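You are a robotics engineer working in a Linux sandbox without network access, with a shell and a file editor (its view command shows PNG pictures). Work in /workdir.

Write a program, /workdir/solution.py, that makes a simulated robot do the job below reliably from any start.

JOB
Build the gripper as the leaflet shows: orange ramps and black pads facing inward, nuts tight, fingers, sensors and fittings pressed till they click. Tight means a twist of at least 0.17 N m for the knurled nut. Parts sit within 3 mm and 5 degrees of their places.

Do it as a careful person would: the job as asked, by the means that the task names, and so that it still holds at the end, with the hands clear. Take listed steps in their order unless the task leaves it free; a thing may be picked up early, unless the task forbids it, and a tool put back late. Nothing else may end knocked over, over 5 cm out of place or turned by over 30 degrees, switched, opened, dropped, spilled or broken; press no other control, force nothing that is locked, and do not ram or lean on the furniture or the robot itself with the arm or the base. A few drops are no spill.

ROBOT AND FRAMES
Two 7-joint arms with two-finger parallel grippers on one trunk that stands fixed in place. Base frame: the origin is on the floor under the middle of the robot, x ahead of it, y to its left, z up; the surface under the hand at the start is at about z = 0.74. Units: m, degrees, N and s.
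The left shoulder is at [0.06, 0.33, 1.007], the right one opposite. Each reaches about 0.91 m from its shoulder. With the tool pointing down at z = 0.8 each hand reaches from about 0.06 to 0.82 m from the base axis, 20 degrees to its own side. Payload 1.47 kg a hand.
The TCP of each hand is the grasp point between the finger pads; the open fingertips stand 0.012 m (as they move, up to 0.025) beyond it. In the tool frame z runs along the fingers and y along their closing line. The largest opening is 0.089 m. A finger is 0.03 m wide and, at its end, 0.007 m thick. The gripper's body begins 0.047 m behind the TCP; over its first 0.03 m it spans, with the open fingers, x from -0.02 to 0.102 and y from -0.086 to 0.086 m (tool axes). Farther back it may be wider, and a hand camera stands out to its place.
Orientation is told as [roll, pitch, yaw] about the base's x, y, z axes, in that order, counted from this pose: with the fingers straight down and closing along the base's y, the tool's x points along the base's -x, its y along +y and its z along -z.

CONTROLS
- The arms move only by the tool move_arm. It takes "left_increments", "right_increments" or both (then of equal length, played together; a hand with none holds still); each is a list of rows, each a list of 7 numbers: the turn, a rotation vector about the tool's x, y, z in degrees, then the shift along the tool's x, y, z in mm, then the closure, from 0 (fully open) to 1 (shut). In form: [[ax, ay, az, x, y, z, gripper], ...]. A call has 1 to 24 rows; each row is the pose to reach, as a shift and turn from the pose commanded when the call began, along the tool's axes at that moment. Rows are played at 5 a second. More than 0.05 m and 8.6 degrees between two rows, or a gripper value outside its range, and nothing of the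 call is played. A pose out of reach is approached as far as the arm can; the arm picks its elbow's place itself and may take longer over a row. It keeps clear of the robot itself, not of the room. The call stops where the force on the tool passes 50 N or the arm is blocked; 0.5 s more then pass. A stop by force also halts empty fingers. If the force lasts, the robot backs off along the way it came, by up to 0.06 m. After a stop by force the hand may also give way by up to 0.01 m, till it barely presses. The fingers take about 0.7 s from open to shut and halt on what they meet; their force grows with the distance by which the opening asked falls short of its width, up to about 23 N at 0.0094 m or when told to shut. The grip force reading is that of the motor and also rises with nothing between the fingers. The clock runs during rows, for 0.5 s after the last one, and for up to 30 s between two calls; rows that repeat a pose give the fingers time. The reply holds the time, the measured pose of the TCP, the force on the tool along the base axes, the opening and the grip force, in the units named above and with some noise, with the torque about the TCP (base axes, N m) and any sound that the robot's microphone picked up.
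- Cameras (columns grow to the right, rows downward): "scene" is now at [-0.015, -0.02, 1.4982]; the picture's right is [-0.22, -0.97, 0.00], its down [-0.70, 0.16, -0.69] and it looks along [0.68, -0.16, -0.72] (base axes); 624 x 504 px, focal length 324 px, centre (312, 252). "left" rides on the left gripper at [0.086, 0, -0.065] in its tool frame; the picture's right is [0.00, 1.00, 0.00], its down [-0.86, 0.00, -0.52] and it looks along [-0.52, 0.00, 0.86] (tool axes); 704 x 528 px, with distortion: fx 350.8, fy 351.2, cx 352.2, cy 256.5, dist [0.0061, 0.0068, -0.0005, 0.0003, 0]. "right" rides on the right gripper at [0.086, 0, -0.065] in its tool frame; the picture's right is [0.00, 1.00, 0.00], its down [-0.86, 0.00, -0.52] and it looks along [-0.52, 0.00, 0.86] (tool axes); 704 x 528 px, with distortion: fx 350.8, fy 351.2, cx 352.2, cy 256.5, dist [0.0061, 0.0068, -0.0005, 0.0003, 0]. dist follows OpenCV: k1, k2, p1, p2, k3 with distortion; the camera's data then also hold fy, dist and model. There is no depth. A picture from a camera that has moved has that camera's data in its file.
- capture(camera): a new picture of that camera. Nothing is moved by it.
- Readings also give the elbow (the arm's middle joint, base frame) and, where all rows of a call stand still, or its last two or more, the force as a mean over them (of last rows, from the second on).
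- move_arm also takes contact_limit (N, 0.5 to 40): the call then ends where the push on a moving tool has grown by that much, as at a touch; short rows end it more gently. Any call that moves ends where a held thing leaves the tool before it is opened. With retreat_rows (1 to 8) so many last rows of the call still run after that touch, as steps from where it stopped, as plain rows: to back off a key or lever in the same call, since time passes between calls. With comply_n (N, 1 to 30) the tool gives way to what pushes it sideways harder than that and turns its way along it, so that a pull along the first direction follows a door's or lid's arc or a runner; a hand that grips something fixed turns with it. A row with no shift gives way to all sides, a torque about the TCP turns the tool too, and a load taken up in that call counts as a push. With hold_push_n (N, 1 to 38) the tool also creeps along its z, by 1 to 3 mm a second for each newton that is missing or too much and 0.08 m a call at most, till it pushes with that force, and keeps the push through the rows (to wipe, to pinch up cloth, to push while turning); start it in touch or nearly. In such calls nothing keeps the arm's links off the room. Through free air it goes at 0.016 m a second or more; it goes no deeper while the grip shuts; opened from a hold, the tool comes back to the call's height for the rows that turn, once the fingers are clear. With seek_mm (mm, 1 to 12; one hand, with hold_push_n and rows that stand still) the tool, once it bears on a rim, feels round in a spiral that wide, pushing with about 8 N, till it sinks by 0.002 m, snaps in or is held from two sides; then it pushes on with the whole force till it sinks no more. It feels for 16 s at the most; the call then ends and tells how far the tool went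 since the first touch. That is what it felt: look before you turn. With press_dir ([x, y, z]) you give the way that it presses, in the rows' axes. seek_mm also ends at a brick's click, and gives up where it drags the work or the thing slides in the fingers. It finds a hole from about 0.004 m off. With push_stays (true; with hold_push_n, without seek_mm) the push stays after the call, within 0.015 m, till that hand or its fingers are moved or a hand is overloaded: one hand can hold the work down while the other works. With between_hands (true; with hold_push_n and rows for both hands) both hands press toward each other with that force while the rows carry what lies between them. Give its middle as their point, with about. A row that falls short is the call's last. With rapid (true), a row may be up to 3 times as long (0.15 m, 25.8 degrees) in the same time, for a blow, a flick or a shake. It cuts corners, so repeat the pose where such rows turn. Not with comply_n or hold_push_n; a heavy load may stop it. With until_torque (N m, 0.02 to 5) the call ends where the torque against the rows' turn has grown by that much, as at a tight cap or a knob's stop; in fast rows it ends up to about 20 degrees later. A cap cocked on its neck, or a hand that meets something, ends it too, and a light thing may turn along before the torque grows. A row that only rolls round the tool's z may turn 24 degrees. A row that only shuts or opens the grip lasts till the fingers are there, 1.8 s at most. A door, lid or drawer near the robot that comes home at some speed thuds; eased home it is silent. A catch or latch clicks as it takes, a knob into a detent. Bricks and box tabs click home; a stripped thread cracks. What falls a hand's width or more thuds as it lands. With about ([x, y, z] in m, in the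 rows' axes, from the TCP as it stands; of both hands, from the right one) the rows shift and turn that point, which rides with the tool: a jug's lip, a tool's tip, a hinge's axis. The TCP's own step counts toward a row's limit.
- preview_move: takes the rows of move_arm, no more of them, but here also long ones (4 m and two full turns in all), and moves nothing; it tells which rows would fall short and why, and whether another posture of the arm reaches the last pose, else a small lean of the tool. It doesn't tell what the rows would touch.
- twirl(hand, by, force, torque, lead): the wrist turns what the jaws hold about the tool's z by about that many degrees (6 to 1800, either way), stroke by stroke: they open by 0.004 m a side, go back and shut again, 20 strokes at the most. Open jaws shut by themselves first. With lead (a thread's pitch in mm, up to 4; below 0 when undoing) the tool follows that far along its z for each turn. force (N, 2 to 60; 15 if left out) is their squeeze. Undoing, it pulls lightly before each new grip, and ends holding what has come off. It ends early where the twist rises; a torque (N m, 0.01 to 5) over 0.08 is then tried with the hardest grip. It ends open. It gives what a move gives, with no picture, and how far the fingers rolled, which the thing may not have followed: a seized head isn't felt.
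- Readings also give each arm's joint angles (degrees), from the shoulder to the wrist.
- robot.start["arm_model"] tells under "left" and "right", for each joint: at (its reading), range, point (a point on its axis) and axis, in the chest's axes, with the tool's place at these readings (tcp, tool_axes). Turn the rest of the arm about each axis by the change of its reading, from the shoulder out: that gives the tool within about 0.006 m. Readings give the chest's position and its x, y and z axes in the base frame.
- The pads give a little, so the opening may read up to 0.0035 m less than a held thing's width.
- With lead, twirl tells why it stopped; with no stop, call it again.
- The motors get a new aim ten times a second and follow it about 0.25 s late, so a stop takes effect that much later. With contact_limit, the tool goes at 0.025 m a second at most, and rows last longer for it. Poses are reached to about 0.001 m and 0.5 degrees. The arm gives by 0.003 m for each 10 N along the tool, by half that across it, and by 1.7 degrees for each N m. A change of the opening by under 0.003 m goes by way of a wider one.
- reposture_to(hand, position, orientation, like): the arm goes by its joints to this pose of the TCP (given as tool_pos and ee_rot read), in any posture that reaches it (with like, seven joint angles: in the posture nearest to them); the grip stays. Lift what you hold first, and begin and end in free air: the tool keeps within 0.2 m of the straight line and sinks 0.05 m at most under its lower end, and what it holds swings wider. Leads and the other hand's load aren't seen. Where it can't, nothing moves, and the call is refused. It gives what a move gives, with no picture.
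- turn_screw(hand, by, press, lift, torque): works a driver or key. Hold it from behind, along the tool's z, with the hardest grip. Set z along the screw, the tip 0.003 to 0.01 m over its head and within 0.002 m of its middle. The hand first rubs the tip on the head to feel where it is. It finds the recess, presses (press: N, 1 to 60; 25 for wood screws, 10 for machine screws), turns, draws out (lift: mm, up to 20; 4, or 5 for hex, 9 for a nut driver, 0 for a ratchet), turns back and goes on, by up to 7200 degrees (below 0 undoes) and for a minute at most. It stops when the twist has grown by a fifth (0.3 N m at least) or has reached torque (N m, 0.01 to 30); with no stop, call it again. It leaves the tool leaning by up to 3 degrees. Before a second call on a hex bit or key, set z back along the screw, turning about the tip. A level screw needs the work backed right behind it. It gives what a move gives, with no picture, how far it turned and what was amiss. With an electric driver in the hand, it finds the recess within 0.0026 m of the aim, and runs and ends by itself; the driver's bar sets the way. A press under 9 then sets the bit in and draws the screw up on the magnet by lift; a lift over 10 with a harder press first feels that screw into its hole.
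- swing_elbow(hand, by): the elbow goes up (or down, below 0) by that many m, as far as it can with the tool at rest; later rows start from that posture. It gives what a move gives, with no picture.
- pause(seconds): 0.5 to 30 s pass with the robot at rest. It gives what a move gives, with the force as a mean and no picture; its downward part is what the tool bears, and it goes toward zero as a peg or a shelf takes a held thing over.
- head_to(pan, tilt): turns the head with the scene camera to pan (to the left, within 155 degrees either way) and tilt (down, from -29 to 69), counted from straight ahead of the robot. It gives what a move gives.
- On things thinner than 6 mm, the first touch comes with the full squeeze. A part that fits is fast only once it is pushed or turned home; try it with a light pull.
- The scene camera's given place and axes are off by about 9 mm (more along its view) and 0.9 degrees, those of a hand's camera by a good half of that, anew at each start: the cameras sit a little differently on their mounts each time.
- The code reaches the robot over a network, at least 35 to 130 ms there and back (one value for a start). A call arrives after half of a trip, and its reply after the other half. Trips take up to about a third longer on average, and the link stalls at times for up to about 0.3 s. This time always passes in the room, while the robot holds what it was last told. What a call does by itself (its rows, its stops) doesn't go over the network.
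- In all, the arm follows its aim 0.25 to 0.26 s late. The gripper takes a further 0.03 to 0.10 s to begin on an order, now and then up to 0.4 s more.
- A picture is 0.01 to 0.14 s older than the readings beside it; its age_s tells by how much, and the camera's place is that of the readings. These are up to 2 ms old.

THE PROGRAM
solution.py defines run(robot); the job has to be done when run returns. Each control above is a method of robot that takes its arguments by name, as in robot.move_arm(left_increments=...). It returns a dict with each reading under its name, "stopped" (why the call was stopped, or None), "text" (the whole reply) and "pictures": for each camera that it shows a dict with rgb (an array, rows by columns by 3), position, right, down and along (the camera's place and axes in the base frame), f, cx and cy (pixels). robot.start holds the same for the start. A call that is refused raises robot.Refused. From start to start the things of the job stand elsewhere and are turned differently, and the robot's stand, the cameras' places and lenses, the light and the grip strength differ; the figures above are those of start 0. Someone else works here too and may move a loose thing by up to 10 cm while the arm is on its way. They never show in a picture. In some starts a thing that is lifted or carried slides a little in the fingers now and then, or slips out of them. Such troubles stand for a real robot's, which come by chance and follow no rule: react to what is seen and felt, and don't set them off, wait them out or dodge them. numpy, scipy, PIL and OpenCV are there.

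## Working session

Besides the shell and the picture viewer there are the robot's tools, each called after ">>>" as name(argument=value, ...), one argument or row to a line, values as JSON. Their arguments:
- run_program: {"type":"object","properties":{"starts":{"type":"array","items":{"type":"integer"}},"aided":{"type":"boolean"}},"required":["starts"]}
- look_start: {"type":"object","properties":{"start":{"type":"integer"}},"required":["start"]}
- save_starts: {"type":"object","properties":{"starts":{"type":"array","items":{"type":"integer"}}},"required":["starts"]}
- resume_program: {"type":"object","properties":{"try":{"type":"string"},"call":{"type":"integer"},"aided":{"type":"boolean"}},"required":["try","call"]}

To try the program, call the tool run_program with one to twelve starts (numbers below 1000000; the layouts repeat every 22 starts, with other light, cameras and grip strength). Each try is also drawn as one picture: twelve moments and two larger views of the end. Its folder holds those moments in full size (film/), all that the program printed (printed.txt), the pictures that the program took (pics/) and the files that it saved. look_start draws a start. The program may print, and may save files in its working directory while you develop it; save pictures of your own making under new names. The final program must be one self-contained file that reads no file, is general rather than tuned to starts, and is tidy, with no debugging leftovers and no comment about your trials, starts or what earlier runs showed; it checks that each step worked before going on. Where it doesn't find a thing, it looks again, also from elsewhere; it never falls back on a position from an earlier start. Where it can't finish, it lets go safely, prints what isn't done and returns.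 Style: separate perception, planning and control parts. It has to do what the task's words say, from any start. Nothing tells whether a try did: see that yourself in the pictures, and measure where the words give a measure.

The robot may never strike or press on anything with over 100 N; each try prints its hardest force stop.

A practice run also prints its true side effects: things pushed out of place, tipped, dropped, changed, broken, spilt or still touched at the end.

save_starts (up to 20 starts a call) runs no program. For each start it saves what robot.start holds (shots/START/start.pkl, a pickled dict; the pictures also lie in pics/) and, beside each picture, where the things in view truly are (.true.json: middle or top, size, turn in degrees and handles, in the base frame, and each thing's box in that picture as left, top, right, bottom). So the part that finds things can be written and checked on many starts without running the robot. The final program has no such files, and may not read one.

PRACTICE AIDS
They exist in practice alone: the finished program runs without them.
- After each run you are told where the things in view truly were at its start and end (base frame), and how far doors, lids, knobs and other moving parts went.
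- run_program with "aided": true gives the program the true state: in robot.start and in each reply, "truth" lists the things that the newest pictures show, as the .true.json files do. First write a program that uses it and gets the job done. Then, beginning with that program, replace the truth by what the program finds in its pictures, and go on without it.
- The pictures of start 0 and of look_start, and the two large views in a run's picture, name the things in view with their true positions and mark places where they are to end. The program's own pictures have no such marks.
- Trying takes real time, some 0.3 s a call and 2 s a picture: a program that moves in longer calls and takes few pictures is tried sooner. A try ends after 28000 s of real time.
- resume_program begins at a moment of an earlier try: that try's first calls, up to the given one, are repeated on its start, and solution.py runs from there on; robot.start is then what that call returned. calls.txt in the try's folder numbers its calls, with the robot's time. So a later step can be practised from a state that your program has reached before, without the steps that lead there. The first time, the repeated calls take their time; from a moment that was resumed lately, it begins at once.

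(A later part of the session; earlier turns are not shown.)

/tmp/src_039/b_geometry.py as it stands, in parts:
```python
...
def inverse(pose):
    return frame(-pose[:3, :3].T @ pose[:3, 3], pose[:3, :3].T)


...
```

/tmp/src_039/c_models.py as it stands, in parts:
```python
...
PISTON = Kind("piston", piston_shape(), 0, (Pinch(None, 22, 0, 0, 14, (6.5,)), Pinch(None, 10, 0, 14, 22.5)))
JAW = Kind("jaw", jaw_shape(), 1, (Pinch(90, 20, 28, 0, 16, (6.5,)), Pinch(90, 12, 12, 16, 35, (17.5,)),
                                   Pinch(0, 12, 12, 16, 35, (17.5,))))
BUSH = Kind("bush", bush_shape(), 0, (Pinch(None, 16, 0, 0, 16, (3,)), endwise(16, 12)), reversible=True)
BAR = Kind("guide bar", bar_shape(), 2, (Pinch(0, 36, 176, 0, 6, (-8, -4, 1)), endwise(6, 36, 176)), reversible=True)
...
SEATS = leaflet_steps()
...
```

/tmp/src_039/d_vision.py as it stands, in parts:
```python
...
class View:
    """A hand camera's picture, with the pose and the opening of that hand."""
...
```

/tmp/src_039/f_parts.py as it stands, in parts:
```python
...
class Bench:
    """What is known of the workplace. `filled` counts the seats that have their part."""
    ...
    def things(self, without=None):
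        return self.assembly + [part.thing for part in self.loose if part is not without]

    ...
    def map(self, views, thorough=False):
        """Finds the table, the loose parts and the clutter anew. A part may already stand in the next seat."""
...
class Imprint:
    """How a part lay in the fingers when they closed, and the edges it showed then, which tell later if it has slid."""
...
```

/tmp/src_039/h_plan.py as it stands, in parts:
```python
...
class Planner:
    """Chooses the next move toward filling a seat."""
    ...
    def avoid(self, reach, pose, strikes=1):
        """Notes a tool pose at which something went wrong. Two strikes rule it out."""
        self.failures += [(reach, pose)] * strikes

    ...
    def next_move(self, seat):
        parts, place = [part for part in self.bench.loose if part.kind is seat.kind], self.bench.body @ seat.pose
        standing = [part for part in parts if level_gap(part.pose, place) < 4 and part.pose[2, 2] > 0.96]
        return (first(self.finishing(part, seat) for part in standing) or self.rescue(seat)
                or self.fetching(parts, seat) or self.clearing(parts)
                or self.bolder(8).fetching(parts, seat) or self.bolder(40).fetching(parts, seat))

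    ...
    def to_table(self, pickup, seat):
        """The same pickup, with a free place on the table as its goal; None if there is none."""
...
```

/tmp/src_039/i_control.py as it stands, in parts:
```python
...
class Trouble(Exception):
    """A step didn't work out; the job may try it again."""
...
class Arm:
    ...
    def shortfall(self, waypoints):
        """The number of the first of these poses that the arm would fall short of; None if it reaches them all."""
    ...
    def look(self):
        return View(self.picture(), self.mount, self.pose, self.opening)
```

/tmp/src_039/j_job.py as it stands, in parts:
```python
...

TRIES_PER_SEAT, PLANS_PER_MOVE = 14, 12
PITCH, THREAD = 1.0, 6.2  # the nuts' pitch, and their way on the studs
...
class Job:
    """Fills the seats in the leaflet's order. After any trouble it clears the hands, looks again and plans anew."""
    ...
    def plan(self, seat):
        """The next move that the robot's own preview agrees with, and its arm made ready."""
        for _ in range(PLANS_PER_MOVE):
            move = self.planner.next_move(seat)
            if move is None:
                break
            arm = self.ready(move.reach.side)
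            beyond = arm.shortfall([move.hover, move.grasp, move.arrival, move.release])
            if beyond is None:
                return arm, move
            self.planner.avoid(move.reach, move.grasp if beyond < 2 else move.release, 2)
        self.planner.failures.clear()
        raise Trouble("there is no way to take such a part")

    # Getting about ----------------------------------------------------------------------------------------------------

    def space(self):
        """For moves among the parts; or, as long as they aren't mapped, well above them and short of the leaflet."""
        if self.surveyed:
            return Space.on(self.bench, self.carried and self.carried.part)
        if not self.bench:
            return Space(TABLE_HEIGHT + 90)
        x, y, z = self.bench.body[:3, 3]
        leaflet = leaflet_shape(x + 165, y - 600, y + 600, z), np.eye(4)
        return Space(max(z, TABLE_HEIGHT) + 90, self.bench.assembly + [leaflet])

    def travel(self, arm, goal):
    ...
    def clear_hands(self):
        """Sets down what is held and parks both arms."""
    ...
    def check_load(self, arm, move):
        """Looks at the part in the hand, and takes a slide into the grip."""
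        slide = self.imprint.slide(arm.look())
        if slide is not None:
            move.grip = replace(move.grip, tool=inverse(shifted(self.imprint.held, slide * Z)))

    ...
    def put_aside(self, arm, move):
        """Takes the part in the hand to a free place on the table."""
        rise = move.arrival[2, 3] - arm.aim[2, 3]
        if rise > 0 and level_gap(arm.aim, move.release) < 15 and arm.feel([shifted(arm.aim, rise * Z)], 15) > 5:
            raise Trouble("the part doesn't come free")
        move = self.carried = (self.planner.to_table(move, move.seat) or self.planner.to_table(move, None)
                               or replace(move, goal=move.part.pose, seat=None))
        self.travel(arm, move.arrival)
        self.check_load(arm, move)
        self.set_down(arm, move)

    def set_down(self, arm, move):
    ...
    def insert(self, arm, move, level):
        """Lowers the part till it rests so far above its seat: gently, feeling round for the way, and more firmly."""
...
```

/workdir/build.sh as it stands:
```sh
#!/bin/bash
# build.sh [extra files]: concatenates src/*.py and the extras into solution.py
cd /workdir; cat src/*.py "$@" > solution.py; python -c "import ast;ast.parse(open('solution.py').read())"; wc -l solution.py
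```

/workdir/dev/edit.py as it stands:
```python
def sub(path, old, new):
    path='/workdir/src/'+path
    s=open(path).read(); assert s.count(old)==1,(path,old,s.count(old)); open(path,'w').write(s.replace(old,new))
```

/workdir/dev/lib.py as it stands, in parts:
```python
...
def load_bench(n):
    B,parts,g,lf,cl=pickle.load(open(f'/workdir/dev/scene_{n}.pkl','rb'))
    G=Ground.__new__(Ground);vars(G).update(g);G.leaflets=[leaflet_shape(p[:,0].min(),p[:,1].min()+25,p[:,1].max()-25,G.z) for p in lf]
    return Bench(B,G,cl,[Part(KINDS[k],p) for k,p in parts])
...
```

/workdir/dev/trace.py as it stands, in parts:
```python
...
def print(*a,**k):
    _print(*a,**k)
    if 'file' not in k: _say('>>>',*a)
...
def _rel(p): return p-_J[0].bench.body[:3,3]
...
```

```bash
cd /workdir && cp /tmp/solution_039.py solution.py; for s in 300 302 303 309; do echo "== $s"; awk '/MOVE guide bar/{p=1} /MOVE left nut/{p=0} p' runs/040_start$s/trace.txt | grep -v reposture | cut -c1-210; done
```

```text
== 300
 517.5 MOVE guide bar: left guide bar at [-175.56  -22.48   11.64] up0.87 w36/46 lean19 u-66 way st468/366 roll-18/-129 -> [-119.74  108.53    8.97]
 532.0    locate #64  d[0.   0.01] a0.1 like 0.90 edge 0.83 j[-99 -31 142 110   8  31 -46]
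 539.4    grip 36.6 g27.6 F[-0.4  0.4  1.8]
 539.4    imprint #65 shift[ 1.04  0.   -0.01] weight 70 self 0.98
 547.7      l move_arm {} rel.goal [ 0.98 -5.16 36.63] F[ 0.3  0.1 -1.6] w36.6 g27.7  {'left hand out of reach, approached as far as the arm can': 'row 14 (row 14: joint 3, 7 at its end (1 is at the shoulder); 
 547.7 >>> guide bar: the left hand was held up: out of reach
 548.5      l move_arm {} rel.goal [ 0.98 -3.86 36.63] F[ 0.1 -0.1  0.1] w36.6 g27.7  {'left hand out of reach, approached as far as the arm can': 'row 1 (row 1: joint 3, 7 at its end (1 is at the shoulder); sh
 619.6    seated #81 guide bar n7 None
 619.6 MAP 16 views (to #81) body [679.92  10.03 740.02] -0.01: 8/9 [] filled 5
 693.6    seated #93 guide bar n7 None
 693.6 MAP 28 views (to #93) body [679.92  10.03 740.02] -0.01: 9/9 [] filled 5
 693.6 MOVE guide bar: left guide bar at [-121.15  101.12    3.  ] up1.00 w36/46 lean0 u0 way st469/626 roll53/-40 -> seat
 707.2    locate #94  d[-0.01 -0.13] a0.0 like 0.96 edge 1.00 j[-23  36  54 108 -36  55  54]
 714.7    grip 35.9 g28.3 F[-0.1  0.  -0.3]
 714.7    imprint #95 shift[0.08 0.   0.  ] weight 80 self 1.00
 723.9    held #96 guide bar  0.0 best 0.89 at0 0.89 other 0.32
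 725.6      l move_arm {'contact_limit': 4} rel.goal [-0.52 -0.26 25.  ] F[-0.1 -0.2 -0.7] w35.9 g27.8  
 727.9      l move_arm {'contact_limit': 6} rel.goal [0.68 0.74 5.5 ] F[ 0.1 -0.2 -0.8] w35.9 g27.9 stopped in row 8 (left hand): TOUCH 
 745.5      l move_arm {'seek_mm': 3} rel.goal [-0.32  0.54 -0.4 ] F[-0.9 -2.5  3.8] w35.9 g27.9  {'the left tool went since the first touch': [-0.0009, 0.0009, -0.0007]}
 745.5    held #97 guide bar  0.0 best 0.65 at0 0.64 other 0.50
 746.8      l move_arm {'contact_limit': 8} rel.goal [-0.12  0.54 -0.4 ] F[-2.5 -0.8  9.5] w35.9 g28.3  
 751.8    seated #98 guide bar n1 d[0.08 0.57 0.  ] a0.1 edge 0.96
== 302
 315.2 MOVE guide bar: right guide bar at [-175.99   19.49   11.78] up0.86 w36/41 lean10 u-66 way st404/485 roll-22/-83 -> [-89.23 161.33   9.18]
 328.3    locate #42  d[0.05 0.53] a0.0 like 0.92 edge 0.91 j[-95 -20 136 125  11  34 -53]
 335.7    grip 35.6 g28.2 F[ 0.2 -0.4 -0.6]
 335.7    imprint #43 shift[-0.23  0.    0.  ] weight 67 self 1.00
 344.2    held #44 guide bar  0.0 best 0.75 at0 0.75 other 0.34
 347.3      r move_arm {'contact_limit': 3} rel.goal [-0.53  0.53 -0.39] F[-0.1 -0.2 -0.3] w35.6 g27.6 stopped in row 11 (right hand): TOUCH 
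 351.0 MOVE guide bar: right guide bar at [-90. 160.   3.] up1.00 w36/46 lean0 u0 way st549/547 roll-87/-44 -> seat
 366.4    locate #45  d[0.77 2.16] a0.4 like 0.94 edge 1.00 j[  1  55  57  83 -47  68 -85]
 373.8    grip 35.9 g28.4 F[ 0.9  0.7 -0.3]
 373.8    imprint #46 shift[-0.1  0.   0. ] weight 81 self 1.00
 381.9    held #47 guide bar  0.0 best 0.90 at0 0.90 other 0.31
 383.7      r move_arm {'contact_limit': 4} rel.goal [-0.32  0.   25.3 ] F[ 0.   0.7 -1.1] w35.9 g27.5  
 386.2      r move_arm {'contact_limit': 6} rel.goal [-0.32 -0.2   0.2 ] F[ 0.1 -0.3 -0.3] w35.9 g28.1 stopped in row 10 (right hand): TOUCH 
 389.6    seated #48 guide bar n1 d[-0.22 -0.25 -0.  ] a0.1 edge 0.96
== 303
 590.6 MOVE guide bar: left guide bar at [-154.22  -81.73   12.78] up0.83 w36/46 lean12 u-0 way st518/434 roll1/-44 -> [-98.32 120.    10.07]
 607.8    locate #83  d[-0.   -0.58] a0.0 like 0.93 edge 0.90 j[-105  -38  143   96   15   48  -32]
 615.4    grip 35.4 g28.1 F[ 0.1  0.7 -1.1]
 615.4    imprint #84 shift[0. 0. 0.] weight 63 self 0.98
 622.3    held #85 guide bar  0.0 best 0.82 at0 0.82 other 0.23
 625.5      l move_arm {'contact_limit': 3} rel.goal [ 1.3  -0.23  0.49] F[-0.5 -0.7  1.6] w35.4 g27.9 stopped in row 12 (left hand): TOUCH 
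 629.4 MOVE guide bar: left guide bar at [-100.  120.    3.] up1.00 w36/46 lean0 u0 way st481/626 roll-46/-40 -> seat
 644.2    locate #86  d[ 2.71 -0.26] a0.1 like 0.92 edge 0.95 j[-28  43  60 104 -44  59 -41]
 651.6    grip 35.7 g28.3 F[ 0.7 -0.2  0.2]
 651.6    imprint #87 shift[ 0.62 -0.    0.  ] weight 79 self 1.00
 659.1    held #88 guide bar  0.0 best 0.89 at0 0.89 other 0.30
 660.9      l move_arm {'contact_limit': 4} rel.goal [-1.32  0.03 25.1 ] F[ 0.4  1.1 -1.5] w35.7 g27.6  
 663.4      l move_arm {'contact_limit': 6} rel.goal [ 0.58 -0.47  0.2 ] F[-0.8  0.   4.2] w35.7 g28.2  
 668.1    seated #89 guide bar n1 d[-0.33  0.06  0.  ] a0.0 edge 0.97
== 309
 633.0 MOVE guide bar: left guide bar at [-157.39  -20.98   17.15] up1.00 w36/46 lean1 u0 way st497/626 roll-30/-40 -> seat
 646.2    locate #89  d[-0.19  0.15] a0.0 like 0.98 edge 1.00 j[-106  -36  135  100   29   56  -72]
 653.7    grip 35.7 g19.7 F[ 0.7 -0.5 -0.5]
 653.7    imprint #90 shift[0.44 0.   0.  ] weight 80 self 1.00
 661.1    held #91 guide bar  0.0 best 0.88 at0 0.88 other 0.30
 662.9      l move_arm {'contact_limit': 4} rel.goal [ 0.38  1.53 24.65] F[-0.1  0.1 -0.6] w35.7 g20.0  
 665.1      l move_arm {'contact_limit': 6} rel.goal [-0.22 -0.07  0.45] F[ 0.4 -0.1 -0.1] w35.7 g19.9 stopped in row 8 (left hand): TOUCH 
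 668.6    seated #92 guide bar n1 d[-0.1   0.06 -0.  ] a0.0 edge 0.97
```

```bash
cd /workdir && ls -d runs/0{29,31,32,33,34,38,39,40}_* | wc -l; cat runs/0{29,31,32,33,34,38,39,40}_*/printed.txt | grep -v "^real\|is built" | sed 's/^[a-z ]*: //; s/row [0-9]*//; s/left\|right/X/g' | cut -c1-110 | sort | uniq -c | sort -rn; grep -l "out of reach" runs/0{29,31,32,33,34,38,39,40}_*/printed.txt; grep -h "out of reach, app" runs/040_start300/trace.txt | cut -c80-500; python - <<'E'
import pickle,glob
d=pickle.load(open(sorted(glob.glob('/workdir/shots/*/start.pkl'))[0],'rb'))
print(d['arm_model']['left']['range'],d['arm_model']['right']['range'])
E
```

```text
64
     46 no such part is in sight
     44 there is no way to take such a part
     35 the X hand was held up: stopped in  (X hand): the held thing X the tool; the commanded pose is now the measure
     34 dropped on purpose
     25 the fingers met something on their way to the part
     22 the fingers didn't close on the part
     20 the part isn't where it was
     13 the part doesn't go in
     13 the gripper's body isn't in sight
      3 the part has shifted in the fingers
      2 Not done: blue fitting, red fitting, X sensor, X sensor, X finger, X finger
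      2 Not done: X jaw, X bush, X bush, guide bar, X nut, X nut, blue fitting, red fitting, X sensor, X sensor, X fin
      1 the pictures of the body don't agree
      1 the part isn't seen in its place
      1 the part doesn't click home
      1 the X hand was held up: stopped in  (X hand): the force on the tool passed its limit at 50 N (the readings are
      1 the X hand was held up: out of reach
      1 need at least one array to concatenate
      1 Not done: piston, X jaw, X jaw, X bush, X bush, guide bar, X nut, X nut, blue fitting, red fitting, X sensor, 
      1 Not done: guide bar, X nut, X nut, blue fitting, red fitting, X sensor, X sensor, X finger, X finger
      1 Not done: X sensor, X finger, X finger
      1 Not done: X nut, blue fitting, red fitting, X sensor, X sensor, X finger, X finger
      1 Not done: X jaw, X jaw, X bush, X bush, guide bar, X nut, X nut, blue fitting, red fitting, X sensor, X sensor
      1 Not done: X bush, guide bar, X nut, X nut, blue fitting, red fitting, X sensor, X sensor, X finger, X finger
runs/040_start300/printed.txt
g27.7  {'left hand out of reach, approached as far as the arm can': 'row 14 (row 14: joint 3, 7 at its end (1 is at the shoulder); short by 0.004 m and 1.0 degrees)'}
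g27.7  {'left hand out of reach, approached as far as the arm can': 'row 1 (row 1: joint 3, 7 at its end (1 is at the shoulder); short by 0.005 m and 2.0 degrees)'}
[[-175.0, 175.0], [-116.0, 118.0], [-175.0, 175.0], [-3.0, 181.0], [-175.0, 175.0], [-95.0, 178.0], [-175.0, 175.0]] [[-175.0, 175.0], [-116.0, 118.0], [-175.0, 175.0], [-3.0, 181.0], [-175.0, 175.0], [-95.0, 178.0], [-175.0, 175.0]]
```

```bash
cd /workdir && python - <<'E'
import re,glob,numpy as np
J=[]
for f in glob.glob('runs/0[34][0148]_*/trace.txt'):
    for m in re.finditer(r'locate.*j\[([^\]]*)\]',open(f).read()): J.append([int(x) for x in m.group(1).split()])
J=np.array(J);print(len(J),'folded',(J[:,1]<3).mean().round(2))
for name,m in (('folded',J[:,1]<3),('plain',J[:,1]>=3)):
    print(name);print(np.percentile(J[m],[0,5,50,95,100],axis=0).round().astype(int))
E
grep -B3 -A3 "didn't close" runs/040_start30{0,9}/trace.txt | cut -c1-220 | grep -v reposture
```

```text
645 folded 0.29
folded
[[-142  -69  117   43   -4    7 -113]
 [-127  -62  124   52   15   41  -72]
 [-110  -42  140   90   28   60  -34]
 [ -99  -17  148  127   43   74   75]
 [ -93  -11  151  134   62   77   98]]
plain
[[ -98    3   -4   41  -75   15 -131]
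 [ -48   25   10   49  -50   38  -71]
 [ -11   49   50   85  -39   61   -4]
 [  18   65   70  125   -6   78   74]
 [  43   82  106  143    3   85  128]]
runs/040_start300/trace.txt-1245.2    locate #114  d[-0.1  -0.21] a0.0 like 0.92 edge 0.85 j[-115  -47  137   82   34   64  -44]
runs/040_start300/trace.txt-1252.7    grip 0.2 g22.3 F[-0.4  0.   0.2]
runs/040_start300/trace.txt-1252.7   avoid right [-104.82   21.01   33.95] ()
runs/040_start300/trace.txt:1258.6 >>> red fitting: the fingers didn't close on the part
runs/040_start300/trace.txt-1323.0    seated #130 red fitting n7 None
--
runs/040_start309/trace.txt- 290.8    locate #39  d[-0.19  0.41] a0.0 like 0.97 edge 0.97 j[-36  33  58 114 -36  53  -3]
runs/040_start309/trace.txt- 298.4    grip 0.0 g14.1 F[ 0.  -0.1 -0.2]
runs/040_start309/trace.txt- 298.4   avoid left [-125.69  172.59   27.95] ()
runs/040_start309/trace.txt: 304.6 >>> left bush: the fingers didn't close on the part
runs/040_start309/trace.txt- 371.8    seated #55 left bush n7 None
```

```bash
cd /workdir && cat > /tmp/ed.py <<'E'
import sys;sys.path.insert(0,'/workdir/dev')
from edit import sub
sub('j_job.py','''        """Takes the part in the hand to a free place on the table."""
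''','''        """Takes the part in the hand to a free place on the table, or to another one if that doesn't do."""
''')
sub('j_job.py','''        move = self.carried = (self.planner.to_table(move, move.seat) or self.planner.to_table(move, None)
                               or replace(move, goal=move.part.pose, seat=None))
        self.travel(arm, move.arrival)
        self.check_load(arm, move)
        self.set_down(arm, move)
''','''        for _ in range(PLACES_PER_PART):
            move = self.carried = self.plan_aside(arm, move)
            with contextlib.suppress(Trouble):
                self.travel(arm, move.arrival)
                self.check_load(arm, move)
                self.set_down(arm, move)
            if not arm.holds:
                return
            self.planner.avoid(move.reach, move.release, 2)
''')
sub('j_job.py','''        raise Trouble("there is no way to take such a part")
''','''        raise Trouble("there is no way to take such a part")

    def plan_aside(self, arm, move):
        """The move, changed to end at a free place that the preview agrees with; or else where the part came from."""
        for _ in range(PLANS_PER_MOVE):
            aside = self.planner.to_table(move, move.seat) or self.planner.to_table(move, None)
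            if aside is None:
                break
            if arm.shortfall([aside.arrival, aside.release]) is None:
                return aside
            self.planner.avoid(aside.reach, aside.release, 2)
        return replace(move, goal=move.part.pose, seat=None)
''')
sub('j_job.py','TRIES_PER_SEAT, PLANS_PER_MOVE = 14, 12','TRIES_PER_SEAT, PLANS_PER_MOVE, PLACES_PER_PART = 14, 12, 3')
E
python /tmp/ed.py; ./build.sh; python dev/lint.py; grep -n "54[0-9]\.[0-9] s\|53[0-9]\.[0-9] s" runs/040_start300/calls.txt; ls dev/drop.py && cat dev/drop.py | head -40
```

```text
2456 solution.py
unused top ['run']
unused methods ['run']
unused attrs set()
229:229 532.0 s move_arm
230:230 532.0 s capture
231:231 534.2 s move_arm
232:232 537.8 s move_arm
233:233 539.4 s move_arm
234:234 539.5 s capture
235:235 544.1 s move_arm
236:236 547.7 s move_arm
237:237 548.5 s move_arm
563:563 1530.4 s move_arm
564:564 1530.5 s capture
565:565 1532.2 s move_arm
566:566 1534.4 s move_arm
567:567 1536.0 s move_arm
568:568 1537.8 s move_arm
569:569 1537.8 s capture
570:570 1539.8 s move_arm
571:571 1544.2 s move_arm
572:572 1545.2 s reposture_to
573:573 1545.2 s preview_move
574:574 1548.7 s move_arm
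575:575 1548.8 s capture
dev/drop.py

# dev: lets each part fall once over the body
_RNG=[];_DROPPED=set();_bring=Job.bring
def _dropping(self,arm,move):
    if not _RNG: _RNG.append(np.random.default_rng(int(self.bench.body[0,3]*1000)))
    rng=_RNG[0]
    if not DROPS: DROPS.extend(rng.permutation(14)[:6].tolist());_say("DROPS",sorted(DROPS))
    if move.seat and move.seat not in _DROPPED and SEATS.index(move.seat) in DROPS:
        _DROPPED.add(move.seat)
        start=arm.aim;arm.feel([shifted(start,3*Z+15*move.way_out),shifted(start,HOVER*move.way_out)],10)
        top=92 if self.bench.filled>5 else 57;over=self.bench.body[:3,3]
        off=np.r_[rng.uniform(-14,14),rng.uniform(-22,22),0]
        goal=shifted(move.arrival,off)
        while not self.space().clear([(hand_shape(45),np.eye(4)),(move.part.kind.shape,inverse(move.grip.tool))],goal,5): goal=shifted(goal,4*Z)
        self.travel(arm,goal)
        _say('DROP',move.seat.name,_rel((arm.pose@inverse(move.grip.tool))[:3,3]))
        arm.let_go(move.grip.width+12);arm.go([shifted(arm.aim,60*Z)]);arm.grip()
        raise Trouble('dropped on purpose')
    return _bring(self,arm,move)
Job.bring=_dropping
_wrap(None,'tumbled',after=lambda r,ev,kind,clump:_say(f'   tumbled {kind.name} {_rel(clump.mean(0))} -> {r[0]:.2f}',r[1] and f'{_rel(r[1].middle)} axis {r[1].pose[:3,2]}'))
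DROPS=[]
```

```bash
cd /workdir && grep "MAP\|MOVE\|>>>" runs/040_start300/trace.txt | head -12 | cut -c1-150; cat > dev/resume_aside.py <<'E'

def run(robot):
    log,seats,body=pickle.load(open('/workdir/runs/040_start300/log.pkl','rb'))
    first_=pickle.load(open(sorted(__import__('glob').glob('/workdir/shots/*/start.pkl'))[0],'rb'))
    robot.start={**first_,**robot.start}
    job=Job(robot);mounts={}
    for arm,seat in zip(job.rig.arms,seats): arm.mount.seat=seat;mounts[arm.side]=arm.mount
    view=lambda e:View({**e['pic'],'rgb':cv2.imdecode(e['pic']['rgb'],1)},mounts[e['side']],e['tool'],e['opening'])
    job.bench=Bench(body);job.bench.map([view(e) for e in log[3:19]])
    job.bench.loose=[p for p in job.bench.loose if p.kind not in (PISTON,JAW,BUSH)];job.bench.filled=5
    job.planner=Planner(job.bench,[a.reach for a in job.rig.arms]);job.surveyed=True
    move=job.planner.next_move(SEATS[5]);arm=job.arms['left'];arm.closure=1.0
    job.imprint=Imprint(view(log[65]),BAR,log[65]['expected'],job.bench.things(without=move.part))
    move.grip=replace(move.grip,tool=inverse(job.imprint.held));job.carried=move
    job.clear_hands();print('holds',arm.holds,'parked',arm.parked,_rel(move.part.middle))
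    arm.look()
E
./build.sh dev/trace.py dev/resume_aside.py
```

```text
  76.7 MAP 16 views (to #18) body [679.92  10.03 740.02] -0.01: 13/14 [('guide bar', [-176.0, -22.0, 12.0], 0.87)] filled 0
 161.5 MAP 28 views (to #30) body [679.92  10.03 740.02] -0.01: 14/14 [('guide bar', [-176.0, -22.0, 12.0], 0.87)] filled 0
 161.5 MOVE piston: right piston at [  38.15 -133.44   11.4 ] up1.00 w22/32 lean0 u0 way st614/634 roll-35/7 -> seat
 216.4 MOVE left jaw: left jaw at [ 60.82 154.    18.5 ] up1.00 w12/22 lean0 u0 way st627/612 roll-36/138 -> seat
 260.2 MOVE right jaw: left jaw at [-10.65 111.89  18.5 ] up1.00 w12/22 lean0 u6 way st567/439 roll-74/16 -> [-141.4   117.58    0.  ]
 298.1 MOVE right jaw: right jaw at [-140.   120.    18.5] up1.00 w12/22 lean0 u0 way st587/621 roll7/-41 -> seat
 346.4 MOVE left bush: right bush at [   4.35 -192.66    8.  ] up1.00 w16/26 lean0 u0 way st566/415 roll6/-7 -> [-160. -170.    0.]
 384.3 MOVE left bush: left bush at [-160. -170.    8.] up1.00 w16/26 lean0 u0 way st596/593 roll-0/-31 -> seat
 433.9 MOVE right bush: right bush at [-82.1  -55.54   8.  ] up1.00 w16/26 lean10 u5 way st488/540 roll53/5 -> [-140.  120.    0.]
 472.6 MOVE right bush: right bush at [-140.  120.    8.] up1.00 w16/26 lean0 u0 way st589/601 roll7/-29 -> seat
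 517.5 MOVE guide bar: left guide bar at [-175.56  -22.48   11.64] up0.87 w36/46 lean19 u-66 way st468/366 roll-18/-129 -> [-119.74  108.53    8.97]
 547.7 >>> guide bar: the left hand was held up: out of reach
2542 solution.py
```

>>> resume_program(
  try="runs/040_start300",
  call=236,
  aided=true,
)

```text
start 300: the program ran to its end; ended at 588 s after 14 calls; force stops 0; side effects: none; picture: runs/041_start300/film.png
truly, at the start (base frame, m): brass piston middle [0.718, -0.123, 0.752], turned 82.0 degrees; guide bar middle [0.504, -0.013, 0.751], turned -90.0 degrees; sliding jaw middle [0.741, 0.164, 0.758], turned -73.0 degrees; spacer bush middle [0.684, -0.183, 0.748], turned -113.0 degrees; sliding jaw middle [0.669, 0.122, 0.758], turned 154.0 degrees; spacer bush middle [0.598, -0.045, 0.748], turned -39.0 degrees; gripper finger middle [0.61, 0.237, 0.766], turned -151.0 degrees; knurled nut middle [0.658, 0.273, 0.748], turned 59.0 degrees; jaw sensor middle [0.739, 0.106, 0.754], turned 15.0 degrees; blue air fitting middle [0.831, 0.06, 0.753], turned 125.0 degrees; gripper finger middle [0.606, -0.141, 0.766], turned -86.0 degrees; knurled nut middle [0.545, -0.221, 0.748], turned -42.0 degrees; jaw sensor middle [0.768, 0.072, 0.754], turned 97.0 degrees; red air fitting middle [0.575, 0.031, 0.753], turned -54.0 degrees
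truly, at the end (base frame, m): brass piston middle [0.68, 0.01, 0.804], turned 52.0 degrees; guide bar middle [0.56, 0.149, 0.743], turned -150.0 degrees; sliding jaw middle [0.68, 0.039, 0.81], turned 90.0 degrees; sliding jaw middle [0.68, -0.02, 0.81], turned -90.0 degrees; gripper finger middle [0.61, 0.237, 0.766], turned -151.0 degrees; knurled nut middle [0.658, 0.273, 0.748], turned 59.0 degrees; gripper finger middle [0.606, -0.141, 0.766], turned -86.0 degrees; knurled nut middle [0.545, -0.221, 0.748], turned -42.0 degrees; red air fitting middle [0.575, 0.031, 0.753], turned -54.0 degrees; retaining bar middle [0.535, -0.61, 0.761], turned -90.0 degrees; brown fuse plug middle [0.535, -0.42, 0.753], turned -90.0 degrees; red fuse plug middle [0.6, -0.42, 0.753], turned -90.0 degrees; yellow fuse plug middle [0.6, -0.36, 0.753], turned -90.0 degrees; orange relay middle [0.67, -0.42, 0.76], turned -90.0 degrees; blue relay middle [0.67, -0.36, 0.76], turned -90.0 degrees; orange relay middle [0.745, -0.42, 0.76], turned -90.0 degrees
holds False parked True [-120.  140.    3.]
```

```bash
cd /workdir && ./build.sh; d=$(ls -d runs/041*); cut -c1-250 $d/trace.txt
```

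```text
2456 solution.py
 547.7    seated #1 piston n7 None
 547.7 MAP 16 views (to #1) body [679.92  10.03 740.02] -0.01: 13/14 [('guide bar', [-176.0, -22.0, 12.0], 0.87)] filled 0
 547.7 MOVE guide bar: left guide bar at [-175.62  -22.36   11.57] up0.87 w36/46 lean19 u-66 way[-0.33  0.    0.94] st467/366 roll-18/-129 -> [-119.74  108.53    8.97]
 547.7    imprint #1 shift[ 1.04  0.   -0.01] weight 70 self 0.98
 547.7   avoid left [-185.4   105.43   31.45] (2,)
 571.5    held #2 guide bar  0.0 best 0.91 at0 0.91 other 0.37
 574.7      l move_arm {'contact_limit': 3} rel.goal [-0.22  0.34 -0.07] F[0.6 0.1 1.3] w36.4 g28.0 stopped in row 12 (left hand): TOUCH 
 587.9      l reposture_to {} F[-0.8  0.7 -0.4] w47.0 g0.0  
 587.9 >>> holds False parked True [-120.  140.    3.]
```

```bash
cd /workdir && cat src/*.py | cmp - solution.py && echo "clean build"; rm -rf /tmp/src_042; cp -r src /tmp/src_042; ./build.sh dev/trace.py
```

```text
clean build
2526 solution.py
```

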